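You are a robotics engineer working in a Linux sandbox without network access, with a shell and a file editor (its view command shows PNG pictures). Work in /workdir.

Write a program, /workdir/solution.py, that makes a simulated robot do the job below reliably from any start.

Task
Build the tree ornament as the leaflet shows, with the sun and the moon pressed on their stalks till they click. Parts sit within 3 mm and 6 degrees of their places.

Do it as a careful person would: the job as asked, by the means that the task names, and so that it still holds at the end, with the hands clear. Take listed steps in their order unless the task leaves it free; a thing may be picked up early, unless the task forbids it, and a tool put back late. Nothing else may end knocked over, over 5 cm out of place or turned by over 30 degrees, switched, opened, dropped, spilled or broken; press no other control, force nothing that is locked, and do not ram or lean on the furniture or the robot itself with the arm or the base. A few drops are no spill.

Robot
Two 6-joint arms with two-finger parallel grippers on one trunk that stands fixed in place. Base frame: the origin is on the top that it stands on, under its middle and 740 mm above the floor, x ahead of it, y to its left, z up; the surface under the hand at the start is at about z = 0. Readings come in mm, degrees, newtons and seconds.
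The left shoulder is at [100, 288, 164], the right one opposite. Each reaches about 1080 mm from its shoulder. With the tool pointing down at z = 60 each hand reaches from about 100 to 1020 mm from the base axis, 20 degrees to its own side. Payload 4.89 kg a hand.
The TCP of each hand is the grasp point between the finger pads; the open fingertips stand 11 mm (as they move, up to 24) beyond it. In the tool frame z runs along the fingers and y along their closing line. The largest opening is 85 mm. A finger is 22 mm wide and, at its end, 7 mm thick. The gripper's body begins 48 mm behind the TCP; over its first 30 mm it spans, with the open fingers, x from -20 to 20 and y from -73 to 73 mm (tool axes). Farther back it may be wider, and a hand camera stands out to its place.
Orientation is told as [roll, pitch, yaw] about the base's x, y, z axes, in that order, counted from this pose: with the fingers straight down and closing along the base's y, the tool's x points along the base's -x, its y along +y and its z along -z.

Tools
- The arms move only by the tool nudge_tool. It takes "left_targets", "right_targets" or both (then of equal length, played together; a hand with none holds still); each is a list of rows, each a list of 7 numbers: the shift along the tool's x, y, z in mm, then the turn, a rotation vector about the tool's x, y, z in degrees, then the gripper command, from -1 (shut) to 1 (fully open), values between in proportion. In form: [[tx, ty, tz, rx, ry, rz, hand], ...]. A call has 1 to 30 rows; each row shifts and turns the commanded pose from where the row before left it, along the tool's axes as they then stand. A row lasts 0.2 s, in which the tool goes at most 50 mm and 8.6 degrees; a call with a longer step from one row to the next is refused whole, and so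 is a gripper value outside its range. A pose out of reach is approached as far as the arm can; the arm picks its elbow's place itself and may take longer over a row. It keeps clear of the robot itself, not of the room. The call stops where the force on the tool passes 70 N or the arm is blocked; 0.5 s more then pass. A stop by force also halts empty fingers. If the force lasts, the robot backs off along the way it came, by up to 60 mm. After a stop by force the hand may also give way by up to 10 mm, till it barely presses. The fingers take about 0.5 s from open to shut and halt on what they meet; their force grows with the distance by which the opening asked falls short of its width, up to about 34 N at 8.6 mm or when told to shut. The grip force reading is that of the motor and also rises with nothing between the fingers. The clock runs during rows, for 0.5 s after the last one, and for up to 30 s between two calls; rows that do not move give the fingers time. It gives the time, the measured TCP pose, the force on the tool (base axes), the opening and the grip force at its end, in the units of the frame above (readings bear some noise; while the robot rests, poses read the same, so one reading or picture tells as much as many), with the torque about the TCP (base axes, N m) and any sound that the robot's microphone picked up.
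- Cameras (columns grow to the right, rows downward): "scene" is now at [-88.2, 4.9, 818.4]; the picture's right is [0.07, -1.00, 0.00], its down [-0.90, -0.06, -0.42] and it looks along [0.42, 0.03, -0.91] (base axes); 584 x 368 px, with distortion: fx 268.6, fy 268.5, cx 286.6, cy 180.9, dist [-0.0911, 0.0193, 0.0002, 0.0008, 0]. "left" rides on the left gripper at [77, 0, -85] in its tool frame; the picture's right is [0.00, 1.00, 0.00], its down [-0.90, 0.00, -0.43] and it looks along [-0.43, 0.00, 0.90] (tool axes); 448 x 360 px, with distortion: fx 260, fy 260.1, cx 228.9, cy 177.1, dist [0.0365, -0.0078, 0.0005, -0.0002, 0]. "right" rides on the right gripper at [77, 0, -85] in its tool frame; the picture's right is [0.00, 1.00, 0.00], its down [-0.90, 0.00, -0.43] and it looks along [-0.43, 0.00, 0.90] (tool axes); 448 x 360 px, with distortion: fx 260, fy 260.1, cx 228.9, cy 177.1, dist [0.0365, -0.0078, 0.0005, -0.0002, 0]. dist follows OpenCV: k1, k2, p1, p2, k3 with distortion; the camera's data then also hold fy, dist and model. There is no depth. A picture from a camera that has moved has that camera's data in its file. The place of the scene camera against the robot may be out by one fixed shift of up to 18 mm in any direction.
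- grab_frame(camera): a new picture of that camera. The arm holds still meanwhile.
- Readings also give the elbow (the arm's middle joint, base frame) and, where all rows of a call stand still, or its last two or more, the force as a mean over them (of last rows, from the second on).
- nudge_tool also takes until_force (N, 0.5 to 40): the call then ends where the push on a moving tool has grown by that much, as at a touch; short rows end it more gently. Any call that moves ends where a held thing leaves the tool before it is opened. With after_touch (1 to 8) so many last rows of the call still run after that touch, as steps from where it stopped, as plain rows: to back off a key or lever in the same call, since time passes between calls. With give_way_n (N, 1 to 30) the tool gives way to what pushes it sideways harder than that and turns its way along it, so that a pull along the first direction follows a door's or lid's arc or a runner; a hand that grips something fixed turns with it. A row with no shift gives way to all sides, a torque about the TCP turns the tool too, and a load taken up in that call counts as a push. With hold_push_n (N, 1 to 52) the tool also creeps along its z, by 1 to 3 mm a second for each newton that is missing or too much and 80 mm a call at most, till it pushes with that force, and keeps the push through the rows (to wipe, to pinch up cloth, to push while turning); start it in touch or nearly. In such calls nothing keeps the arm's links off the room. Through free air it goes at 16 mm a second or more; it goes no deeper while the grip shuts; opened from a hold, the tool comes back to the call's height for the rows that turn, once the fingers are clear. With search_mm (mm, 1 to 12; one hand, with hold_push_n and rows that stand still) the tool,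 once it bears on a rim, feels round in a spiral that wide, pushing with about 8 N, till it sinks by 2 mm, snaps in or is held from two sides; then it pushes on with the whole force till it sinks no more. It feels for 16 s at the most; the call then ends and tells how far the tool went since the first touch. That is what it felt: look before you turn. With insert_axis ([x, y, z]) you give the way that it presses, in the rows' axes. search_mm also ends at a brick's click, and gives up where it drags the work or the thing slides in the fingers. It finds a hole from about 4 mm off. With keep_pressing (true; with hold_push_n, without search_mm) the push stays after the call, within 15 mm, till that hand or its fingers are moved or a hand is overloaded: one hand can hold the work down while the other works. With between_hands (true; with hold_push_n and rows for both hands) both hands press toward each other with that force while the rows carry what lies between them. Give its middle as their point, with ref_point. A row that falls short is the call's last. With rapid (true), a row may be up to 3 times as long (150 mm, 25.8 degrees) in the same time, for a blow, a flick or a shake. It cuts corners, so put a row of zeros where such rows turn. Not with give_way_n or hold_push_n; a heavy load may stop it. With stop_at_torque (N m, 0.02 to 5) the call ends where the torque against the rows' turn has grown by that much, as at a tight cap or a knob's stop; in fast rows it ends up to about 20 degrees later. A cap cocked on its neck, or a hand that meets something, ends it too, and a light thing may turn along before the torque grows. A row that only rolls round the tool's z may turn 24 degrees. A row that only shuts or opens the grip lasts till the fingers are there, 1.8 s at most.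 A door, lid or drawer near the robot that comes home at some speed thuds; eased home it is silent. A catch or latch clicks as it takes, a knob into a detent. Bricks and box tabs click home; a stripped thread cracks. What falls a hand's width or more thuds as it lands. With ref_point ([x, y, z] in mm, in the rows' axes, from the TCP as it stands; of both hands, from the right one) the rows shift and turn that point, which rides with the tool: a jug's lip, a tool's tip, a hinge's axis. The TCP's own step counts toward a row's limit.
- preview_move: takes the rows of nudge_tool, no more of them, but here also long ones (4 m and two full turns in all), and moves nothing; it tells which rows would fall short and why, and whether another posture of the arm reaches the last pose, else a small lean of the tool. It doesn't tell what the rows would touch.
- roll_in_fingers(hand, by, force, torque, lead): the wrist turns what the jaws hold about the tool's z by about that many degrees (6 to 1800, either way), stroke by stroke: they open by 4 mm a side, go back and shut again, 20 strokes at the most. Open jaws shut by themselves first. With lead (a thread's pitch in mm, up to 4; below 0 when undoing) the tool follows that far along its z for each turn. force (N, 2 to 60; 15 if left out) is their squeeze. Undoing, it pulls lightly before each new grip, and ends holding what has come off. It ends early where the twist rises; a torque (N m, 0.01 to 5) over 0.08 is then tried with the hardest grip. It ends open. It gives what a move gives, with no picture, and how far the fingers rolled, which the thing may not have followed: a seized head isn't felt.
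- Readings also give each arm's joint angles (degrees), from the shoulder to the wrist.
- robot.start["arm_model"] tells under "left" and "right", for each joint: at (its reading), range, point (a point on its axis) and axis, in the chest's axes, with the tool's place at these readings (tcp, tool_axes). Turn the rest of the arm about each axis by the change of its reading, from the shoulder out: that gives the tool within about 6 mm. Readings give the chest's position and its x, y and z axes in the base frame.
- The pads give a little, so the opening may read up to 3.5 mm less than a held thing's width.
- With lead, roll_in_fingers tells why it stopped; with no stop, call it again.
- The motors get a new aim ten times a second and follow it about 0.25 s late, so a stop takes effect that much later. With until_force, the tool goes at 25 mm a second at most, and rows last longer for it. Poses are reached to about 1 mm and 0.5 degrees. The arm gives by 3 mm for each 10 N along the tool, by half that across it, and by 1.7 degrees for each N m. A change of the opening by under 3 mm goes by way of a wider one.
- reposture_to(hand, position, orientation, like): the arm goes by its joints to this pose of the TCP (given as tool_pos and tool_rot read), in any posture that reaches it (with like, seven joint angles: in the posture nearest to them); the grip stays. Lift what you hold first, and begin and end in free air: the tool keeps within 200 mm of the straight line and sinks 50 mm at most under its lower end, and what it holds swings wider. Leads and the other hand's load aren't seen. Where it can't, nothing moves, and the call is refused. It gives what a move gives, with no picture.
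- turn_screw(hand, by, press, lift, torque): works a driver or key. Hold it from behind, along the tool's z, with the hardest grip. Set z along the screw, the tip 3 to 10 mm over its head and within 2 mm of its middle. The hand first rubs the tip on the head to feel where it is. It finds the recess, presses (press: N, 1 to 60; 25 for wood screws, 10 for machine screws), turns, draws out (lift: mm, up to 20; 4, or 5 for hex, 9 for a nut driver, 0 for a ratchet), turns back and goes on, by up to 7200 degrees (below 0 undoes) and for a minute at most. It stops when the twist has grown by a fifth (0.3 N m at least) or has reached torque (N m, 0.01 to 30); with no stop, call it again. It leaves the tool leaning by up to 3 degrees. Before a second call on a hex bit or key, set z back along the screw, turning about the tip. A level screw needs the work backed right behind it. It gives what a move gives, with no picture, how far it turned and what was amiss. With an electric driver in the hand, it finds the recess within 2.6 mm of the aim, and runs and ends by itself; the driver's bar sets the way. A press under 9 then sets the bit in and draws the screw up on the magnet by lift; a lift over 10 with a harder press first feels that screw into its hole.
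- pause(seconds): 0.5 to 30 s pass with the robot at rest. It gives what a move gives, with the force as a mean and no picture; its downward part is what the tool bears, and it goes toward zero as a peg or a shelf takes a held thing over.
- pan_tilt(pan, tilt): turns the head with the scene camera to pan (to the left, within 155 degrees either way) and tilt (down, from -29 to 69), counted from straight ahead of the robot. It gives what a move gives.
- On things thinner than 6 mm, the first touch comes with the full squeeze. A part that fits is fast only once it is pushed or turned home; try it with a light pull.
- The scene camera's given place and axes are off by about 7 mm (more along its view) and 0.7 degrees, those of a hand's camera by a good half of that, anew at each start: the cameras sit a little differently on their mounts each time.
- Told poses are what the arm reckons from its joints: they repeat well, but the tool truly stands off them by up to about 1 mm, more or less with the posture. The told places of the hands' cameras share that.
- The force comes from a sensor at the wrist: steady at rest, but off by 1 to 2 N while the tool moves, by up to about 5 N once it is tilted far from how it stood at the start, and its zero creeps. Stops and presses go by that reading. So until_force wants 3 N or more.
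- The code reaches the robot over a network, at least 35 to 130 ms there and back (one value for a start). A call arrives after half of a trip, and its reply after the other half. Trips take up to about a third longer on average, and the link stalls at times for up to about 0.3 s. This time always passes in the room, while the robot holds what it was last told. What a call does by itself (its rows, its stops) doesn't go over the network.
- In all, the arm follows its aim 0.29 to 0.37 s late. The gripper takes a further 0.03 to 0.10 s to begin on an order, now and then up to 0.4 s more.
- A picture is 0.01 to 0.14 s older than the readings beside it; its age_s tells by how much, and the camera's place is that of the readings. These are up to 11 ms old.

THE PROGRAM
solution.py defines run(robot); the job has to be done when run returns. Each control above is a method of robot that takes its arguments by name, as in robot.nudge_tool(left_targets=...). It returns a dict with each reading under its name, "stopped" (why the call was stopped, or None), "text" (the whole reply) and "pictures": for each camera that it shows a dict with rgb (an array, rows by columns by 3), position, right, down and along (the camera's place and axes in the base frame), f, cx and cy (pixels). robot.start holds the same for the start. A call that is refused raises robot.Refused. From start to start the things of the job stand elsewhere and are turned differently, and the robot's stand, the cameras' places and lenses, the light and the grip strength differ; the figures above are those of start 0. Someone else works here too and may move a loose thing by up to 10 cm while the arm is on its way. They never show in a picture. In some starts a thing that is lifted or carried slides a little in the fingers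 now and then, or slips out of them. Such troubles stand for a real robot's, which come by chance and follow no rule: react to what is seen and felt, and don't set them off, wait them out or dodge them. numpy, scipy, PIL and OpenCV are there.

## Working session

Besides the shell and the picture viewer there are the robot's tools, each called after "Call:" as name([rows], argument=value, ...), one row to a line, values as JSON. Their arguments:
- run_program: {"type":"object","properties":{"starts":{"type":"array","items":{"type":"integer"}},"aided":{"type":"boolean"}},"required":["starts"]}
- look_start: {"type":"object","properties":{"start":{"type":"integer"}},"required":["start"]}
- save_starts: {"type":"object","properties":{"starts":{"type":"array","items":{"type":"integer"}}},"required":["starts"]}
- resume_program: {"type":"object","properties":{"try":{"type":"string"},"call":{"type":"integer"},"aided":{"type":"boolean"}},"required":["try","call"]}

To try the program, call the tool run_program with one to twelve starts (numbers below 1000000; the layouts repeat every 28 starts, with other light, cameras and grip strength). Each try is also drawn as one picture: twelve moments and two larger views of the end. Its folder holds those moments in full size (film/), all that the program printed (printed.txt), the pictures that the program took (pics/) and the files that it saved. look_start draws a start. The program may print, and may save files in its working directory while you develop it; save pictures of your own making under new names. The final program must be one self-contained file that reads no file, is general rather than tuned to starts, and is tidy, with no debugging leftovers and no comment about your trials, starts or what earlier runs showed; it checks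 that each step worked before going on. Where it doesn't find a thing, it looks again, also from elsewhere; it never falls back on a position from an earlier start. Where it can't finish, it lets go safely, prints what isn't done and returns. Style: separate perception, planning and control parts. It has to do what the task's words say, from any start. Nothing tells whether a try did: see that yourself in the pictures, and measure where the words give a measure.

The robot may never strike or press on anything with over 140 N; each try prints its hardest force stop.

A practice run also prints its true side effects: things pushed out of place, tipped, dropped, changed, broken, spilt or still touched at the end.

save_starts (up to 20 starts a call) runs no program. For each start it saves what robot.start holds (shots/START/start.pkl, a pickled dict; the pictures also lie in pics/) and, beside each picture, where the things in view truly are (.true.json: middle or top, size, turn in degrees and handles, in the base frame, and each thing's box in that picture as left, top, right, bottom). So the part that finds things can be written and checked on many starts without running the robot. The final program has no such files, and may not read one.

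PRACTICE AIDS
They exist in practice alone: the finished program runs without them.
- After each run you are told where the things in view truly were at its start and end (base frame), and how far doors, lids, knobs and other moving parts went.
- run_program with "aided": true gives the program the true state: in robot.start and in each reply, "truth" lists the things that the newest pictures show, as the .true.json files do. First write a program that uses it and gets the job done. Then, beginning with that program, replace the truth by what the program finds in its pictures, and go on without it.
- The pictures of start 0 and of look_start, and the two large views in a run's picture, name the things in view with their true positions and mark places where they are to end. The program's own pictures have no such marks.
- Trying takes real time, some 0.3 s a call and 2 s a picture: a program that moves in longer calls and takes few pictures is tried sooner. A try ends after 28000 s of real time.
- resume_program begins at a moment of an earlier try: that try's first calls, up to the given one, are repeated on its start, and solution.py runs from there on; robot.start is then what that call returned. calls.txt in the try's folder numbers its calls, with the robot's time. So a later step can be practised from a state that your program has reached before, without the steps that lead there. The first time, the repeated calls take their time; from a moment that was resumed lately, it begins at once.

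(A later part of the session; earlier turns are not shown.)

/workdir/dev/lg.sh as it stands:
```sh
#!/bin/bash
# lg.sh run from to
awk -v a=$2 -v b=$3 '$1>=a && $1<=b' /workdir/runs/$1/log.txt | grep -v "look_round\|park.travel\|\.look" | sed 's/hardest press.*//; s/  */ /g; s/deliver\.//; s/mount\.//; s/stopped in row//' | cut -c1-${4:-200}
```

Call:
run_program(starts=[3,14,15,19,11,13,27,26], aided=true)

```text
start 3: the program ran to its end; ended at 201 s after 92 calls; force stops 0; side effects: none; picture: runs/019_start3/film.png
truly, at the start (base frame, mm): tall wooden tree half middle [335.0, 230.0, 66.0], turned -90.0 degrees; green resin tree half middle [335.0, -190.0, 72.0], turned -90.0 degrees; short wooden tree half middle [145.0, 230.0, 53.0], turned -90.0 degrees; teal resin tree half middle [145.0, -190.0, 54.0], turned -90.0 degrees; tall wooden tree half middle [240.0, 230.0, 66.0], turned -90.0 degrees; green resin tree half middle [240.0, -190.0, 72.0], turned -90.0 degrees; long walnut stalk middle [195.0, -275.0, 86.0], turned -90.0 degrees; short walnut stalk middle [195.0, 315.0, 66.0], turned -90.0 degrees; orange sun ball middle [105.0, -34.0, 31.0], turned 98.0 degrees; white moon ball middle [179.0, -225.0, 27.0], turned -21.0 degrees; ornament leaflet middle [530.0, 27.0, 133.0], turned -91.0 degrees; red t-shirt middle [518.0, 427.0, 31.0], its own corners (two of the hem, then the upper outer ends) [[595.0, 434.0, 1.0], [523.0, 424.0, 1.0], [467.0, 528.0, 1.0], [572.0, 352.0, 1.0]], the middle of its top edge [433.0, 451.0, 5.0], 20% lying open; blue ornament base middle [237.0, 20.0, 28.0], turned -90.0 degrees; ornament parts board middle [235.0, 20.0, 15.0], turned -90.0 degrees
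truly, at the end (base frame, mm): tall wooden tree half middle [335.0, 230.0, 66.0], turned -90.0 degrees; green resin tree half middle [335.0, -190.0, 72.0], turned -90.0 degrees; short wooden tree half middle [142.0, 230.0, 53.0], turned -90.0 degrees; teal resin tree half middle [145.0, -190.0, 54.0], turned -90.0 degrees; tall wooden tree half middle [240.0, 230.0, 66.0], turned -90.0 degrees; green resin tree half middle [240.0, -190.0, 72.0], turned -90.0 degrees; long walnut stalk middle [195.0, -275.0, 86.0], turned -90.0 degrees; short walnut stalk middle [175.0, 232.0, 55.0], turned -81.0 degrees; orange sun ball middle [105.0, -34.0, 31.0], turned 98.0 degrees; white moon ball middle [179.0, -225.0, 27.0], turned -21.0 degrees; red t-shirt middle [518.0, 427.0, 31.0], its own corners (two of the hem, then the upper outer ends) [[595.0, 434.0, 1.0], [523.0, 424.0, 1.0], [467.0, 528.0, 1.0], [572.0, 352.0, 1.0]], the middle of its top edge [433.0, 451.0, 5.0], 20% lying open
Trying again: the short stalk slipped out of the fingers.
Trying again: no hand can get at the short stalk.
Trying again: no hand can get at the short stalk.
Trying again: no hand can get at the short stalk.
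Trying again: no hand can get at the short stalk.
Trying again: no hand can get at the short stalk.
Trying again: no hand can get at the short stalk.
FAILED the short stalk could not be seated

start 14: the program ran to its end; ended at 449 s after 220 calls; force stops 0; side effects: none; picture: runs/019_start14/film.png
truly, at the start (base frame, mm): tall wooden tree half middle [335.0, 230.0, 66.0], turned -90.0 degrees; green resin tree half middle [335.0, -190.0, 72.0], turned -90.0 degrees; short wooden tree half middle [145.0, 230.0, 53.0], turned -90.0 degrees; teal resin tree half middle [145.0, -190.0, 54.0], turned -90.0 degrees; tall wooden tree half middle [240.0, 230.0, 66.0], turned -90.0 degrees; green resin tree half middle [240.0, -190.0, 72.0], turned -90.0 degrees; long walnut stalk middle [195.0, -275.0, 86.0], turned -90.0 degrees; short walnut stalk middle [195.0, 315.0, 66.0], turned -90.0 degrees; orange sun ball middle [59.0, 173.0, 17.0], turned -74.0 degrees; white moon ball middle [94.0, -180.0, 27.0], turned -93.0 degrees; ornament leaflet middle [500.0, 1.0, 133.0], turned -89.0 degrees; blue ornament base middle [237.0, 20.0, 28.0], turned -90.0 degrees; ornament parts board middle [235.0, 20.0, 15.0], turned -90.0 degrees
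truly, at the end (base frame, mm): tall wooden tree half middle [335.0, 230.0, 66.0], turned -90.0 degrees; green resin tree half middle [335.0, -190.0, 72.0], turned -90.0 degrees; short wooden tree half middle [145.0, 230.0, 53.0], turned -90.0 degrees; teal resin tree half middle [145.0, -190.0, 54.0], turned -90.0 degrees; tall wooden tree half middle [240.0, 230.0, 66.0], turned -90.0 degrees; green resin tree half middle [240.0, -190.0, 72.0], turned -90.0 degrees; long walnut stalk middle [291.0, 64.0, 96.0], turned -123.0 degrees; short walnut stalk middle [277.0, -28.0, 77.0], turned -150.0 degrees; orange sun ball middle [59.0, 173.0, 17.0], turned -74.0 degrees; white moon ball middle [94.0, -180.0, 27.0], turned -93.0 degrees; red t-shirt middle [518.0, 427.0, 31.0], its own corners (two of the hem, then the upper outer ends) [[595.0, 434.0, 1.0], [523.0, 424.0, 1.0], [467.0, 528.0, 1.0], [572.0, 352.0, 1.0]], the middle of its top edge [433.0, 451.0, 5.0], 20% lying open
Trying again: the long stalk slipped out of the fingers.
Trying again: the fingers met something on their way to the long stalk.
Trying again: the long stalk does not sit right.
Trying again: the long stalk does not sit right.
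Trying again: the long stalk did not go into its seat.
Trying again: the long stalk did not go into its seat.
Trying again: the long stalk did not go into its seat.
FAILED the long stalk could not be seated

start 15: the program ran to its end; ended at 779 s after 419 calls; force stops 0; side effects: none; picture: runs/019_start15/film.png
truly, at the start (base frame, mm): tall wooden tree half middle [335.0, 230.0, 66.0], turned -90.0 degrees; green resin tree half middle [335.0, -190.0, 72.0], turned -90.0 degrees; short wooden tree half middle [145.0, 230.0, 53.0], turned -90.0 degrees; teal resin tree half middle [145.0, -190.0, 54.0], turned -90.0 degrees; tall wooden tree half middle [240.0, 230.0, 66.0], turned -90.0 degrees; green resin tree half middle [240.0, -190.0, 72.0], turned -90.0 degrees; long walnut stalk middle [195.0, -275.0, 86.0], turned -90.0 degrees; short walnut stalk middle [195.0, 315.0, 66.0], turned -90.0 degrees; orange sun ball middle [104.0, -225.0, 31.0], turned 8.0 degrees; white moon ball middle [256.0, -344.0, 13.0], turned 97.0 degrees; ornament leaflet middle [510.0, 50.0, 133.0], turned -88.0 degrees; red t-shirt middle [518.0, 427.0, 31.0], its own corners (two of the hem, then the upper outer ends) [[595.0, 434.0, 1.0], [523.0, 424.0, 1.0], [467.0, 528.0, 1.0], [572.0, 352.0, 1.0]], the middle of its top edge [433.0, 451.0, 5.0], 20% lying open; blue ornament base middle [237.0, 20.0, 28.0], turned -90.0 degrees; ornament parts board middle [235.0, 20.0, 15.0], turned -90.0 degrees
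truly, at the end (base frame, mm): tall wooden tree half middle [217.0, 115.0, 77.0], turned -90.0 degrees; green resin tree half middle [217.0, -75.0, 98.0], turned 0.0 degrees; short wooden tree half middle [208.0, 20.0, 64.0], turned 90.0 degrees; teal resin tree half middle [208.0, 20.0, 80.0], turned 0.0 degrees; tall wooden tree half middle [217.0, -75.0, 77.0], turned -90.0 degrees; green resin tree half middle [218.0, 114.0, 98.0], turned 0.0 degrees; long walnut stalk middle [277.0, 68.0, 97.0], turned -57.0 degrees; short walnut stalk middle [277.0, -28.0, 77.0], turned -150.0 degrees; orange sun ball middle [277.0, 68.0, 178.0], turned 23.0 degrees; white moon ball middle [277.0, -28.0, 133.0], turned 157.0 degrees; red t-shirt middle [518.0, 427.0, 31.0], its own corners (two of the hem, then the upper outer ends) [[595.0, 434.0, 1.0], [523.0, 424.0, 1.0], [467.0, 528.0, 1.0], [572.0, 352.0, 1.0]], the middle of its top edge [433.0, 451.0, 5.0], 20% lying open; ornament leaflet middle [510.0, 50.0, 133.0], turned -88.0 degrees
Trying again: the long stalk slipped out of the fingers.
Trying again: the short wooden half slipped out of the fingers.
Trying again: the teal resin half slipped out of the fingers.
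Trying again: the teal resin half slipped out of the fingers.

start 19: the program ran to its end; ended at 1035 s after 523 calls; force stops 0; side effects: none; picture: runs/019_start19/film.png
truly, at the start (base frame, mm): tall wooden tree half middle [335.0, 230.0, 66.0], turned -90.0 degrees; green resin tree half middle [335.0, -190.0, 72.0], turned -90.0 degrees; short wooden tree half middle [145.0, 230.0, 53.0], turned -90.0 degrees; teal resin tree half middle [145.0, -190.0, 54.0], turned -90.0 degrees; tall wooden tree half middle [240.0, 230.0, 66.0], turned -90.0 degrees; green resin tree half middle [240.0, -190.0, 72.0], turned -90.0 degrees; long walnut stalk middle [195.0, -275.0, 86.0], turned -90.0 degrees; short walnut stalk middle [195.0, 315.0, 66.0], turned -90.0 degrees; orange sun ball middle [98.0, -228.0, 31.0], turned 58.0 degrees; white moon ball middle [150.0, -327.0, 13.0], turned 127.0 degrees; ornament leaflet middle [508.0, 27.0, 133.0], turned -91.0 degrees; red t-shirt middle [518.0, 427.0, 31.0], its own corners (two of the hem, then the upper outer ends) [[595.0, 434.0, 1.0], [523.0, 424.0, 1.0], [467.0, 528.0, 1.0], [572.0, 352.0, 1.0]], the middle of its top edge [433.0, 451.0, 5.0], 20% lying open; blue ornament base middle [237.0, 20.0, 28.0], turned -90.0 degrees
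truly, at the end (base frame, mm): tall wooden tree half middle [217.0, 115.0, 77.0], turned -90.0 degrees; green resin tree half middle [217.0, -76.0, 98.0], turned 0.0 degrees; short wooden tree half middle [330.0, 429.0, 3.0], turned 0.0 degrees; teal resin tree half middle [209.0, 21.0, 80.0], turned 0.0 degrees; tall wooden tree half middle [218.0, -75.0, 77.0], turned -90.0 degrees; green resin tree half middle [217.0, 115.0, 98.0], turned 0.0 degrees; long walnut stalk middle [277.0, 68.0, 97.0], turned -30.0 degrees; short walnut stalk middle [277.0, -28.0, 77.0], turned -111.0 degrees; orange sun ball middle [277.0, 68.0, 178.0], turned 59.0 degrees; white moon ball middle [277.0, -28.0, 133.0], turned 157.0 degrees; red t-shirt middle [518.0, 427.0, 31.0], its own corners (two of the hem, then the upper outer ends) [[595.0, 434.0, 1.0], [523.0, 424.0, 1.0], [467.0, 528.0, 1.0], [572.0, 352.0, 1.0]], the middle of its top edge [433.0, 451.0, 5.0], 20% lying open; ornament leaflet middle [508.0, 27.0, 133.0], turned -91.0 degrees
Trying again: the short stalk slipped out of the fingers.
Trying again: the right hand cannot take over the short stalk.
Trying again: the left hand cannot take over the short stalk.
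Trying again: the short wooden half slipped out of the fingers.
Trying again: the right hand cannot take over the short wooden half.
Trying again: the short wooden half is not where it was expected.
Trying again: the short wooden half is not where it was expected.
Trying again: the short wooden half is not where it was expected.
Trying again: the short wooden half is not where it was expected.
Trying again: the short wooden half is not where it was expected.
FAILED the short wooden half could not be seated
Trying again: the left resin half slipped out of the fingers.

start 11: the program ran to its end; ended at 866 s after 457 calls; force stops 0; side effects: none; picture: runs/019_start11/film.png
truly, at the start (base frame, mm): tall wooden tree half middle [435.0, 180.0, 66.0], turned -90.0 degrees; green resin tree half middle [435.0, -240.0, 72.0], turned -90.0 degrees; short wooden tree half middle [245.0, 180.0, 53.0], turned -90.0 degrees; teal resin tree half middle [245.0, -240.0, 54.0], turned -90.0 degrees; tall wooden tree half middle [340.0, 180.0, 66.0], turned -90.0 degrees; green resin tree half middle [340.0, -240.0, 72.0], turned -90.0 degrees; long walnut stalk middle [295.0, -325.0, 86.0], turned -90.0 degrees; short walnut stalk middle [295.0, 265.0, 66.0], turned -90.0 degrees; orange sun ball middle [162.0, 189.0, 17.0], turned -126.0 degrees; white moon ball middle [196.0, -270.0, 27.0], turned 79.0 degrees; ornament leaflet middle [608.0, -62.0, 133.0], turned -92.0 degrees; red t-shirt middle [618.0, 377.0, 31.0], its own corners (two of the hem, then the upper outer ends) [[695.0, 384.0, 1.0], [623.0, 374.0, 1.0], [567.0, 478.0, 1.0], [672.0, 302.0, 1.0]], the middle of its top edge [533.0, 401.0, 5.0], 20% lying open; blue ornament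 base middle [337.0, -30.0, 28.0], turned -90.0 degrees; ornament parts board middle [335.0, -30.0, 15.0], turned -90.0 degrees
truly, at the end (base frame, mm): tall wooden tree half middle [316.0, 65.0, 77.0], turned -90.0 degrees; green resin tree half middle [316.0, -125.0, 98.0], turned 0.0 degrees; short wooden tree half middle [309.0, -30.0, 64.0], turned -90.0 degrees; teal resin tree half middle [309.0, -30.0, 80.0], turned 0.0 degrees; tall wooden tree half middle [316.0, -125.0, 77.0], turned -90.0 degrees; green resin tree half middle [316.0, 65.0, 98.0], turned 0.0 degrees; long walnut stalk middle [377.0, 18.0, 97.0], turned -33.0 degrees; short walnut stalk middle [377.0, -78.0, 77.0], turned -120.0 degrees; orange sun ball middle [377.0, 18.0, 178.0], turned -126.0 degrees; white moon ball middle [377.0, -78.0, 133.0], turned 95.0 degrees; red t-shirt middle [618.0, 377.0, 31.0], its own corners (two of the hem, then the upper outer ends) [[695.0, 384.0, 1.0], [623.0, 374.0, 1.0], [567.0, 478.0, 1.0], [672.0, 302.0, 1.0]], the middle of its top edge [533.0, 401.0, 5.0], 20% lying open; ornament leaflet middle [608.0, -62.0, 133.0], turned -92.0 degrees
Trying again: the short stalk slipped out of the fingers.
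Trying again: the short wooden half slipped out of the fingers.
Trying again: the right wooden half slipped out of the fingers.
Trying again: the right arm cannot reach.
Trying again: the right resin half slipped out of the fingers.

start 13: the program ran to its end; ended at 999 s after 516 calls; force stops 0; side effects: none; picture: runs/019_start13/film.png
truly, at the start (base frame, mm): tall wooden tree half middle [385.0, 180.0, 66.0], turned -90.0 degrees; green resin tree half middle [385.0, -240.0, 72.0], turned -90.0 degrees; short wooden tree half middle [195.0, 180.0, 53.0], turned -90.0 degrees; teal resin tree half middle [195.0, -240.0, 54.0], turned -90.0 degrees; tall wooden tree half middle [290.0, 180.0, 66.0], turned -90.0 degrees; green resin tree half middle [290.0, -240.0, 72.0], turned -90.0 degrees; long walnut stalk middle [245.0, -325.0, 86.0], turned -90.0 degrees; short walnut stalk middle [245.0, 265.0, 66.0], turned -90.0 degrees; orange sun ball middle [339.0, 225.0, 31.0], turned -43.0 degrees; white moon ball middle [240.0, 191.0, 27.0], turned 136.0 degrees; ornament leaflet middle [571.0, -1.0, 133.0], turned -89.0 degrees; red t-shirt middle [568.0, 377.0, 31.0], its own corners (two of the hem, then the upper outer ends) [[645.0, 384.0, 1.0], [573.0, 374.0, 1.0], [517.0, 478.0, 1.0], [622.0, 302.0, 1.0]], the middle of its top edge [483.0, 401.0, 5.0], 20% lying open; blue ornament base middle [287.0, -30.0, 28.0], turned -90.0 degrees; ornament parts board middle [285.0, -30.0, 15.0], turned -90.0 degrees
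truly, at the end (base frame, mm): tall wooden tree half middle [269.0, 65.0, 77.0], turned -90.0 degrees; green resin tree half middle [268.0, -125.0, 98.0], turned -180.0 degrees; short wooden tree half middle [259.0, -30.0, 64.0], turned -90.0 degrees; teal resin tree half middle [259.0, -30.0, 80.0], turned 0.0 degrees; tall wooden tree half middle [268.0, -125.0, 77.0], turned -90.0 degrees; green resin tree half middle [344.0, -240.0, 29.0], turned -90.0 degrees; long walnut stalk middle [327.0, 18.0, 97.0], turned -33.0 degrees; short walnut stalk middle [327.0, -78.0, 77.0], turned -124.0 degrees; orange sun ball middle [327.0, 18.0, 178.0], turned -79.0 degrees; white moon ball middle [327.0, -78.0, 133.0], turned 109.0 degrees; red t-shirt middle [568.0, 377.0, 31.0], its own corners (two of the hem, then the upper outer ends) [[645.0, 384.0, 1.0], [573.0, 374.0, 1.0], [517.0, 478.0, 1.0], [622.0, 302.0, 1.0]], the middle of its top edge [483.0, 401.0, 5.0], 20% lying open
Trying again: the short stalk slipped out of the fingers.
Trying again: the long stalk does not sit right.
Trying again: the short wooden half slipped out of the fingers.
Trying again: the left resin half slipped out of the fingers.
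Trying again: the left resin half slipped out of the fingers.
Trying again: the fingers met something on their way to the left resin half.
Trying again: the fingers met something on their way to the left resin half.
Trying again: the fingers met something on their way to the left resin half.
Trying again: the fingers met something on their way to the left resin half.
Trying again: the fingers met something on their way to the left resin half.
FAILED the left resin half could not be seated
Trying again: the right resin half slipped out of the fingers.

start 27: the program ran to its end; ended at 987 s after 510 calls; force stops 0; side effects: none; picture: runs/019_start27/film.png
truly, at the start (base frame, mm): tall wooden tree half middle [385.0, 180.0, 66.0], turned -90.0 degrees; green resin tree half middle [385.0, -240.0, 72.0], turned -90.0 degrees; short wooden tree half middle [195.0, 180.0, 53.0], turned -90.0 degrees; teal resin tree half middle [195.0, -240.0, 54.0], turned -90.0 degrees; tall wooden tree half middle [290.0, 180.0, 66.0], turned -90.0 degrees; green resin tree half middle [290.0, -240.0, 72.0], turned -90.0 degrees; long walnut stalk middle [245.0, -325.0, 86.0], turned -90.0 degrees; short walnut stalk middle [245.0, 265.0, 66.0], turned -90.0 degrees; orange sun ball middle [199.0, 251.0, 31.0], turned 84.0 degrees; white moon ball middle [111.0, 221.0, 13.0], turned -106.0 degrees; red t-shirt middle [568.0, 377.0, 31.0], its own corners (two of the hem, then the upper outer ends) [[645.0, 384.0, 1.0], [573.0, 374.0, 1.0], [517.0, 478.0, 1.0], [622.0, 302.0, 1.0]], the middle of its top edge [483.0, 401.0, 5.0], 20% lying open; ornament leaflet middle [568.0, -59.0, 133.0], turned -91.0 degrees; blue ornament base middle [287.0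, -30.0, 28.0], turned -90.0 degrees; ornament parts board middle [285.0, -30.0, 15.0], turned -90.0 degrees
truly, at the end (base frame, mm): tall wooden tree half middle [266.0, 65.0, 77.0], turned -90.0 degrees; green resin tree half middle [266.0, -125.0, 98.0], turned 0.0 degrees; short wooden tree half middle [259.0, -30.0, 64.0], turned -90.0 degrees; teal resin tree half middle [259.0, -30.0, 80.0], turned 0.0 degrees; tall wooden tree half middle [266.0, -125.0, 77.0], turned 90.0 degrees; green resin tree half middle [266.0, 65.0, 98.0], turned 0.0 degrees; long walnut stalk middle [327.0, 18.0, 97.0], turned -32.0 degrees; short walnut stalk middle [327.0, -78.0, 77.0], turned 119.0 degrees; orange sun ball middle [327.0, 18.0, 178.0], turned 87.0 degrees; white moon ball middle [327.0, -78.0, 133.0], turned -106.0 degrees; red t-shirt middle [568.0, 377.0, 31.0], its own corners (two of the hem, then the upper outer ends) [[645.0, 384.0, 1.0], [573.0, 374.0, 1.0], [517.0, 478.0, 1.0], [622.0, 302.0, 1.0]], the middle of its top edge [483.0, 401.0, 5.0], 20% lying open; ornament leaflet middle [568.0, -59.0, 133.0], turned -91.0 degrees
Trying again: the short stalk slipped out of the fingers.
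Trying again: the long stalk did not go into its seat.
Trying again: the long stalk does not sit right.
Trying again: the sun slipped out of the fingers.
Trying again: the sun has to be taken another way.
Trying again: the right wooden half slipped out of the fingers.
Trying again: the teal resin half slipped out of the fingers.

start 26: the program ran to its end; ended at 202 s after 101 calls; force stops 0; side effects: none; picture: runs/019_start26/film.png
truly, at the start (base frame, mm): tall wooden tree half middle [335.0, 230.0, 66.0], turned -90.0 degrees; green resin tree half middle [335.0, -190.0, 72.0], turned -90.0 degrees; short wooden tree half middle [145.0, 230.0, 53.0], turned -90.0 degrees; teal resin tree half middle [145.0, -190.0, 54.0], turned -90.0 degrees; tall wooden tree half middle [240.0, 230.0, 66.0], turned -90.0 degrees; green resin tree half middle [240.0, -190.0, 72.0], turned -90.0 degrees; long walnut stalk middle [195.0, -275.0, 86.0], turned -90.0 degrees; orange sun ball middle [93.0, -141.0, 31.0], turned 65.0 degrees; white moon ball middle [62.0, 197.0, 13.0], turned -91.0 degrees; ornament leaflet middle [502.0, 18.0, 133.0], turned -88.0 degrees; red t-shirt middle [518.0, 427.0, 31.0], its own corners (two of the hem, then the upper outer ends) [[595.0, 434.0, 1.0], [523.0, 424.0, 1.0], [467.0, 528.0, 1.0], [572.0, 352.0, 1.0]], the middle of its top edge [433.0, 451.0, 5.0], 20% lying open; blue ornament base middle [237.0, 20.0, 28.0], turned -90.0 degrees
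truly, at the end (base frame, mm): tall wooden tree half middle [335.0, 230.0, 66.0], turned -90.0 degrees; green resin tree half middle [335.0, -190.0, 72.0], turned -90.0 degrees; short wooden tree half middle [145.0, 230.0, 53.0], turned -90.0 degrees; teal resin tree half middle [145.0, -190.0, 54.0], turned -90.0 degrees; tall wooden tree half middle [244.0, 230.0, 66.0], turned -90.0 degrees; green resin tree half middle [240.0, -190.0, 72.0], turned -90.0 degrees; long walnut stalk middle [195.0, -275.0, 86.0], turned -90.0 degrees; short walnut stalk middle [222.0, 235.0, 63.0], turned -69.0 degrees; orange sun ball middle [93.0, -141.0, 31.0], turned 65.0 degrees; white moon ball middle [62.0, 197.0, 13.0], turned -91.0 degrees; red t-shirt middle [518.0, 427.0, 31.0], its own corners (two of the hem, then the upper outer ends) [[595.0, 434.0, 1.0], [523.0, 424.0, 1.0], [467.0, 528.0, 1.0], [572.0, 352.0, 1.0]], the middle of its top edge [433.0, 451.0, 5.0], 20% lying open
Trying again: the short stalk slipped out of the fingers.
Trying again: no hand can get at the short stalk.
Trying again: no hand can get at the short stalk.
Trying again: no hand can get at the short stalk.
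Trying again: no hand can get at the short stalk.
Trying again: the right arm cannot reach.
Trying again: no hand can get at the short stalk.
FAILED the short stalk could not be seated
```

```bash
cd /workdir; python dev/sum.py 019 | cut -c1-900
```

```text
019_start3 92 201s CPU 66 FAIL F2 43:short stalk SLIP 61:no hand can get at the short stalk. 67:err(short stalk [ 8.   1.  -9.2]) 67:no hand can get at the short stalk. 73:err(short stalk [ 5.   0.5 -5.9]) 73:no hand can get at the short stalk. 79:no hand can get at the short stalk. 85:err(short stalk [ 5.9  0.  -7.5]) 85:no hand can get at the short stalk. 91:no hand can get at the short stalk. 91:FAILED the short stalk could not be seated
019_start11 457 866s CPU 82 FAIL F8 43:short stalk SLIP 76:fit(SHORT_STALK 0.51) 98:search 123:search 209:short wooden half SLIP 247:search 262:fit(TALL_WOOD 0.53) 269:right wooden half SLIP 287:fit(TALL_WOOD 0.53) 374:OUT OF REACH 374:right arm cannot reach. 396:right resin half SLIP
019_start13 516 999s CPU 120 FAIL F7 42:short stalk SLIP 103:err(long stalk [ 1.1 -0.1  3.9]) 103:long stalk does not sit right. 187:short wooden half SLIP 253:slide(short wooden half [-0.4 -1.3  6.5] insert.travel) 283:search 308:search 329:slide(teal resin half [ 0.7 -0.1  3.6] insert.travel) 352:slide(left resin half [ 0.1 -1.3 42.1] draw_back.line) 352:LEFT THE 353:left resin half SLIP 376:slide(left resin half [-33.5   4.9  44.1] draw_back.line) 377:LEFT THE 377:left resin half SLIP 399:fingers met something on their way to the left resin half. 409:fingers met something on their way to the left resin half. 419:fingers met something on their way to the left resin half. 429:fingers met something on their way to the left resin half. 439:fingers met something on their way to the left resin half. 439:FAILED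 the left resin half could not be seated 454:right resin half SLIP
019_start14 220 449s CPU 33 FAIL F9 69:long stalk SLIP 87:fit(LONG_STALK 0.55) 87:err(long stalk [ 8.  11.1  5.4]) 94:slide(long stalk [ 7.5 11.8  2.8] draw_back.line) 101:err(long stalk [ -9.2   8.7 -12.1]) 104:fingers met something on their way to the long stalk. 106:slide(long stalk [-12.    7.  -11.9] hand_over.travel) 112:fit(LONG_STALK 0.50) 112:err(long stalk [-1.4 12.1 -9. ]) 128:err(long stalk [0.5 0.3 6. ]) 142:long stalk does not sit right. 149:err(long stalk [1.4 1.6 4.1]) 160:search 168:err(long stalk [0.4 2.  3.5]) 168:long stalk does not sit right. 174:err(long stalk [ 0.3  1.6 12.9]) 179:slide(long stalk [ 0.1  0.5 13.2] draw_back.line) 185:search 186:long stalk did not go into its seat. 193:err(long stalk [ 0.5  0.2 10. ]) 200:search 201:long stalk did not go into its seat.
019_start15 419 779s CPU 79 FAIL F6 46:search 70:long stalk SLIP 97:slide(long stalk [ 0.5  1.3 -4.5] draw_back.line) 210:short wooden half SLIP 239:search 310:teal resin half SLIP 333:slide(teal resin half [-0.2  0.  40.7] draw_back.line) 333:LEFT THE 334:teal resin half SLIP 358:slide(teal resin half [0.8 0.3 5.7] insert.travel)
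019_start19 523 1035s CPU 91 FAIL F23 43:short stalk SLIP 55:fit(SHORT_STALK 0.51) 62:err(short stalk [-0.1  1.2 -3.3]) 68:slide(short stalk [-0.8 -0.1 -5.3] draw_back.line) 75:err(short stalk [ 0.1  1.1 -6.7]) 80:right hand cannot take over the short stalk. 87:err(short stalk [ 0.4  7.6 -1.5]) 105:left hand cannot take over the short stalk. 148:search 274:short wooden half SLIP 298:slide(short wooden half [-1.1  0.3 -4.1] draw_back.line) 306:err(short wooden half [-2.3 -0.  -3.7]) 312:right hand cannot take over the short wooden half. 327:slide(short wooden half [-5.3  9.   8. ] hand_over.travel) 327:LEANT 328:LEANT 329:LEANT 331:LEANT 332:LEANT 333:short wooden half is not where it was expected. 334:LEANT 335:LEANT
019_start26 101 202s CPU 44 FAIL F5 43:short stalk SLIP 55:fit(SHORT_STALK 0.52) 55:fit(SHORT_STALK 0.51) 61:no hand can get at the short stalk. 67:no hand can get at the short stalk. 73:no hand can get at the short stalk. 79:no hand can get at the short stalk. 93:OUT OF REACH 93:right arm cannot reach. 100:no hand can get at the short stalk. 100:FAILED the short stalk could not be seated
019_start27 510 987s CPU 81 FAIL F8 35:err(short stalk [-1.3 -1.7 -1.2]) 43:short stalk SLIP 75:err(short stalk [ 1.  -2.8 -0.9]) 123:search 124:long stalk did not go into its seat. 131:err(long stalk [-0.6 -3.6  2.4]) 145:err(long stalk [ 0.  -0.6  3.1]) 145:long stalk does not sit right. 152:err(long stalk [-1.1 -1.9 -0.3]) 178:err(moon [-1.8 -1.  -1.3]) 184:slide(moon [-1.5 -1.8 -2.3] draw_back.line) 187:err(ornament base [-0.9 -2.  -0. ]) 219:sun SLIP 234:err(sun [ 0.2 -2.9  0.9]) 244:sun has to be taken another way. 270:err(sun [ 0.2 -3.   0.7]) 272:slide(sun [ 0.6 -2.1  2.2] insert.travel) 291:err(short wooden half [-1.  -1.9 -0.9]) 309:err(short wooden half [-1.1 -1.7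 -0.4]) 315:err(right wooden half [-1.  -1.8 -0.8]) 323:right wooden half SLIP 375:err(ornament base [-1.4 -1.6 -0.2])
```

```bash
cd /workdir && grep "FIT Base.*mount\|SEEN ornament" runs/019_start27/log.txt | head -8 | sed 's/  */ /g' | cut -c1-170; dev/lg.sh 019_start27 112 152 170 | grep -v "FIT Base"; echo; awk '$1==374' runs/019_start11/log.txt | sed 's/  */ /g' | cut -c1-300;  awk '$1==93' runs/019_start26/log.txt | sed 's/  */ /g' | cut -c1-300; awk '$1>=326 && $1<=328' runs/019_start19/log.txt | sed 's/  */ /g' | cut -c1-300
```

```text
16 24s FIT Base [2, 3, 4, 5] agree 0.99 moved [-5.1 0.1 0. ] [ 0. 0. -0.1] mount [ 0.2 -0.9 -7.5] [ 0. 0.1 -0.2]
16 24s SEEN ornament base [286.9 -29.9 28. ] tilt 0.0 ERR [-0.1 0.1 0. ] ttilt 0
29 45s FIT Base [6, 7, 8, 9] agree 0.97 moved [1. 0.2 0.1] [-0.2 -0.1 0.4] mount [-0.1 0.2 0.9] [-0.2 0.2 -0.4]
29 45s SEEN ornament base [286.3 -31.4 28.1] tilt 0.2 ERR [-0.7 -1.4 0.1] ttilt 0
94 170s SEEN ornament base [285.8 -31.4 28.1] tilt 0.2 ERR [-1.2 -1.4 0.1] ttilt 0
120 221s SEEN ornament base [286.5 -30.4 28.2] tilt 0.2 ERR [-0.5 -0.4 0.2] ttilt 0
135 264s SEEN ornament base [286.7 -30.5 28.1] tilt 0.2 ERR [-0.3 -0.5 0.1] ttilt 0
187 359s SEEN ornament base [286.1 -32. 28. ] tilt 0.2 ERR [-0.9 -2. -0. ] ttilt 0
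112 206s FIT LONG_STALK [25, 26] agree 0.86 moved [-0.7 1. -0.7] [-0. -0.2 -0. ]
112 206s SEEN long stalk [ 245.3 -325.5 86.2] tilt 0.3 ERR [ 0.3 -0.5 0.2] ttilt 0
113 210s r pick.take.travel [ 244.7 -325.4 193.1] F [-0.6 0. -0.4] op 19.4 0.0 
114 212s r pick.take.line [ 246. -325.4 146.8] F [-0.4 -0.1 -0.1] op 19.4 0.1 
115 213s r pick.take.line [ 244.9 -324.9 134.6] F [-0.7 -0.6 0.1] op 19.4 0.0 
116 215s r pick.take.shut_on [ 244.9 -324.8 134.6] F [-0.2 -0.5 0.5] op 11.9 40.6 
117 217s r take.draw_back.line [ 245. -324.7 178.2] F [ 0.1 -0.4 -0.7] op 11.9 41.0 long stalk [ 245.1 -324.6 129.4] tilt 0.2 ERR [ 0.1 0.4 -0.6] ttilt 0 
118 220s r insert.travel [325.6 17.6 188.1] F [ 0.3 -0.6 0. ] op 11.9 40.7 long stalk [325.7 17.4 139.3] tilt 0.2 ERR [-0.3 0.4 -0.7] ttilt 1 
119 221s r insert.line [325.7 17.7 189.1] F [-0.6 -0.4 -0.3] op 11.9 40.8 long stalk [325.8 17.4 140.3] tilt 0.3 ERR [-0.2 0.4 -0.7] ttilt 1 
120 221s SEEN ornament base [286.5 -30.4 28.2] tilt 0.2 ERR [-0.5 -0.4 0.2] ttilt 0
121 223s r insert.push_home.line [325.7 17.6 172.9] F [ 0. -0.4 0.2] op 11.9 40.7 long stalk [325.8 17.3 124.1] tilt 0.3 ERR [-0.2 0.3 0.1] ttilt 1 
122 225s r insert.push_home.line [326.8 17.8 160.5] F [-0.2 0. 0.3] op 11.9 40.9 long stalk [326.9 17.5 111.7] tilt 0.3 ERR [-0.1 0.5 -0.3] ttilt 1  7 TOUCH
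123 242s r insert.push_home.feel_for_hole [329.2 18.2 159.6] F [-2.3 2. 7.3] op 11.5 40.6 long stalk [328.8 18.5 110.8] tilt 0.6 ERR [-0.2 1.5 -1.2] ttilt 2 the right too
124 244s r insert.line [327. 16.6 186. ] F [ 0. -0.6 -0.5] op 11.5 40.8 long stalk [327.5 16.1 137.2] tilt 0.8 ERR [ 0.5 1.1 -0.8] ttilt 2 
124 244s PRINT Trying again: the long stalk did not go into its seat.
125 247s r inspect_grip.travel [329.3 -39.1 428.9] F [ 0. -0.3 -0.9] op 11.5 40.9 long stalk [329.4 -39.2 380.1] tilt 0.1 ERR [-0.6 -0.2 -0.9] ttilt 2 
131 256s FIT LONG_STALK [28, 29] agree 0.45 moved [ 3. -0.6 2.2] [ 0.3 -1.5 0. ]
131 256s FIT LONG_STALK [28, 29] agree 0.70 moved [ 2.5 -1.7 3.3] [ 1.4 -1.2 0. ]
131 256s SEEN long stalk [330.4 -42.6 383.4] tilt 1.8 ERR [-0.6 -3.6 2.4] ttilt 2
133 263s r insert.travel [329. 17.8 184.8] F [ 0.1 -0.1 0. ] op 11.5 40.5 long stalk [326.3 17.7 139.3] tilt 0.2 ERR [-1.7 -0.3 2.3] ttilt 1 
134 264s r insert.line [330. 17.7 186.3] F [ 0.4 -0.1 -0.3] op 11.5 40.6 long stalk [327.3 17.6 140.9] tilt 0.1 ERR [-1.7 -0.4 2.9] ttilt 1 
135 264s SEEN ornament base [286.7 -30.5 28.1] tilt 0.2 ERR [-0.3 -0.5 0.1] ttilt 0
136 266s r insert.push_home.line [329.2 18.2 169.3] F [ 0.4 0. -0.2] op 11.5 40.9 long stalk [326.5 17.7 123.9] tilt 0.6 ERR [-1.5 -0.3 2.9] ttilt 2 
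137 269s r insert.push_home.line [329.2 18.8 145.2] F [ 0. -0.1 0.5] op 11.5 41.3 long stalk [326.4 18.7 99.8] tilt 0.1 ERR [-1.6 0.7 2.8] ttilt 1  11 TOUCH
138 270s r insert.release [329.3 18.9 145.1] F [-0.3 -0.4 0.1] op 20.5 0.0 
139 272s r insert.line [331.2 17.9 205.3] F [ 0.2 0. -0.7] op 20.5 0.0 
145 279s FIT LONG_STALK [31, 32] agree 0.83 moved [ 0.3 -0.2 3.2] [ 0.2 0.1 -0. ]
145 279s SEEN long stalk [327. 17.4 100.1] tilt 0.0 ERR [ 0. -0.6 3.1] ttilt 0
145 279s PRINT Trying again: the long stalk does not sit right.
152 291s FIT LONG_STALK [33, 34] agree 0.95 moved [-1.1 -1.6 -3.4] [ -0.3 -0.1 -13.9]
152 291s SEEN long stalk [325.9 16.1 96.7] tilt 0.3 ERR [-1.1 -1.9 -0.3] ttilt 0

374 698s r look_round.look.travel [323.3 160.1 137.6] F [-2.4 -0.2 -1.1] op 14.0 0.1 right hand out of reach, approached as far as the arm can: row 13 (row 13: the arm would meet the other arm; short by 9.0 mm and 8.0 degrees)
374 698s PRINT Trying again: the right arm cannot reach.
93 181s r pick.take.travel [224.8 213.8 196.9] F [-2.6 -2.7 2.6] op 19.5 0.0 right hand out of reach, approached as far as the arm can: row 15 (row 15: the arm would meet the robot's body; short by 25.0 mm and 8.0 degrees)
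93 181s PRINT Trying again: the right arm cannot reach.
326 658s r attempt.hand_over.travel [ 360. -190.2 267.8] F [ 0.4 -5.1 -2.4] op 24.1 39.3 short wooden half [ 330. -212.6 259.9] tilt 98.6 ERR [ 0. -3.6 -1.1] ttilt 99 
327 661s r attempt.hand_over.travel [331.9 31.4 278.5] F [ 12.9 6.8 -17. ] op 25.1 40.3 short wooden half [328.7 4. 305. ] tilt 11.1 ERR [-5.3 9. 8. ] ttilt 34 the right forearm leant on something, up to 24 N
328 664s l look_round.look.travel [262.4 69.9 490.6] F [ 0. -0.5 0.9] op 32.0 0.0 the right forearm leant on something, up to 21 N
```

```bash
cd /workdir && dev/lg.sh 019_start14 87 150 170 | grep -v "FIT Base\|ornament"
```

```text
87 159s FIT LONG_STALK [21, 22] agree 0.42 moved [ 5.9 7.7 -2.8] [-2.8 1.8 0.8]
87 159s FIT LONG_STALK [21, 22] agree 0.44 moved [ 0.5 -1.9 -1. ] [3.2 1.9 1.4]
87 159s FIT LONG_STALK [21, 22] agree 0.57 moved [10.1 19.5 -2.5] [-3.5 10.1 0.1]
87 159s FIT LONG_STALK [21, 22] agree 0.55 moved [2.7 3. 5.7] [-2.6 0.7 1.3]
87 159s SEEN long stalk [341. -56.9 27.4] tilt 80.2 ERR [ 8. 11.1 5.4] ttilt 92
89 168s l pick.take.travel [343.1 -59.3 103. ] F [ 0.3 0.1 -0.5] op 19.5 0.0 
90 171s l pick.take.line [342.4 -57.8 57.3] F [ 0.2 -1. -1. ] op 19.5 0.1 
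91 172s l pick.take.line [341.6 -58.6 44.7] F [ 0.2 -1. -1.3] op 19.5 0.0 
92 174s l pick.take.line [341.3 -57.3 42.2] F [ 0. -1. 0.] op 19.5 0.0 
93 175s l pick.take.shut_on [341.3 -57.3 42.2] F [-0.2 -0.7 -0.1] op 11.7 29.8 
94 177s l take.draw_back.line [343.1 -59. 85.4] F [ 0.6 -1. -1.3] op 11.7 29.5 long stalk [342.5 -58.2 67.8] tilt 80.4 ERR [ 7.5 11.8 2.8] ttilt 92 
95 181s l attempt.hand_over.travel [340.2 13.9 345. ] F [ 4.1 -3.2 -1.1] op 11.7 29.2 long stalk [330.7 -0.5 341.6] tilt 0.4 ERR [ 2.7 3.5 -13.4] ttilt 172 
101 190s FIT LONG_STALK [23, 24] agree 0.57 moved [-4.1 11.5 1.9] [ 5. -6.2 -0.4]
101 190s FIT LONG_STALK [23, 24] agree 0.45 moved [-7. -9.8 13.5] [ 6.4 -3.9 -0.4]
101 190s SEEN long stalk [318.8 4.7 342.9] tilt 8.0 ERR [ -9.2 8.7 -12.1] ttilt 172
102 195s r hand_over.take.travel [317.9 -2.8 448.7] F [ 4.5 -4.3 -0.7] op 21.3 2.8 
103 196s r hand_over.take.line [316.7 -2.6 445.7] F [ 0.3 -0.4 -0.1] op 20.4 0.1  2 TOUCH
104 198s r take.draw_back.line [317.3 -5.2 488.6] F [-0.1 -0.4 -0.2] op 20.1 0.2 
104 198s PRINT Trying again: the fingers met something on their way to the long stalk.
106 202s l attempt.hand_over.travel [351.4 10.5 341.3] F [ 4.3 -2.7 -0.9] op 12.0 30.1 long stalk [330. 1. 342.1] tilt 0.8 ERR [-12. 7. -11.9] ttilt 174 
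112 211s FIT LONG_STALK [25, 26] agree 0.50 moved [ 2.9 -0.1 3.5] [-4.2 6.2 -0.4]
112 211s FIT LONG_STALK [25, 26] agree 0.23 moved [ 9.1 -12.3 0.7] [-5.7 3.6 0. ]
112 211s SEEN long stalk [340.6 6.1 345. ] tilt 7.2 ERR [-1.4 12.1 -9. ] ttilt 174
113 214s r hand_over.take.travel [349.1 8.9 451.3] F [-0.2 0.7 -0.5] op 20.4 0.1 
114 216s r hand_over.take.line [346.4 9.2 406.1] F [ 0.3 -0.2 0.3] op 20.4 0.0 
115 218s r hand_over.take.line [345.3 10.4 393.2] F [0.3 0. 0.2] op 20.4 0.1 
116 219s r hand_over.take.shut_on [346.8 9.7 393.2] F [ 4.9 -1.8 -0.4] op 11.1 29.1 
117 221s l hand_over.take.release [349.6 11.2 341.4] F [ 4.1 -2.6 -0.2] op 19.5 0.1 
118 223s l hand_over.take.line [369.8 40. 335.9] F [ 4.5 -2.7 -1. ] op 19.5 0.0 
119 225s r take.draw_back.line [348.2 9.7 435.5] F [ 0.3 0.2 -0.8] op 11.1 29.8 long stalk [343.4 5.6 387.1] tilt 7.4 ERR [ 2.4 10.6 -8.9] ttilt 173 
121 235s r inspect_grip.travel [333.1 -33.8 430.6] F [0.3 0.1 0.1] op 11.1 29.6 long stalk [332.5 -34.1 381.8] tilt 0.8 ERR [ 9.5 -8.1 -8.2] ttilt 179 
122 237s r inspect_grip.travel [329.9 -40. 428.3] F [ 0.1 0.2 -0.4] op 11.1 30.0 long stalk [330.1 -40. 379.5] tilt 0.2 ERR [12.1 -0. -8.5] ttilt 179 
128 247s FIT LONG_STALK [27, 28] agree 0.80 moved [-11.4 0.3 13.5] [-0.1 -0.9 -0. ]
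128 247s SEEN long stalk [317.5 -39.7 393. ] tilt 1.1 ERR [0.5 0.3 6. ] ttilt 179
130 253s r insert.travel [288.3 76.3 176.1] F [0.7 0.1 0.1] op 11.1 29.5 long stalk [277.1 69.8 141. ] tilt 0.2 ERR [ 0.1 -0.2 5. ] ttilt 180 
131 254s r insert.line [288.4 76.3 175.3] F [0.4 0. 0. ] op 11.1 29.4 long stalk [277.2 69.8 140.2] tilt 0.2 ERR [ 0.2 -0.2 5.2] ttilt 180 
133 256s r insert.push_home.line [288.4 74.5 159.5] F [0. 0.5 0.5] op 11.1 29.9 long stalk [276.8 68.2 124.5] tilt 0.3 ERR [-0.2 0.2 5.5] ttilt 180 
134 258s r insert.push_home.line [288.5 74.6 137.4] F [0.1 0.1 0.9] op 11.1 29.6 long stalk [276.9 68.3 102.4] tilt 0.4 ERR [-0.1 0.3 5.4] ttilt 180  10 TOUCH
135 260s r insert.release [288.4 74.6 137.4] F [ 0.2 -0.3 0.1] op 20.1 0.0 
136 262s r insert.line [289.2 74.5 197.4] F [ 0.1 0.1 -0.9] op 20.1 0.1 
142 268s FIT LONG_STALK [30, 31] agree 0.89 moved [-0.4 0.1 2.3] [-0.6 4. 0. ]
142 268s SEEN long stalk [281.7 69.3 99.1] tilt 4.0 ERR [0.7 0.3 2.1] ttilt 176
142 268s PRINT Trying again: the long stalk does not sit right.
149 281s FIT LONG_STALK [32, 33] agree 0.83 moved [0.6 1.2 2. ] [-0.5 -0. -5.3]
149 281s SEEN long stalk [282.4 70.6 101.1] tilt 4.1 ERR [1.4 1.6 4.1] ttilt 176
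150 284s l pick.take.travel [285.7 72.6 207.9] F [-0.3 -1.1 -0.7] op 20.4 0.0 
```

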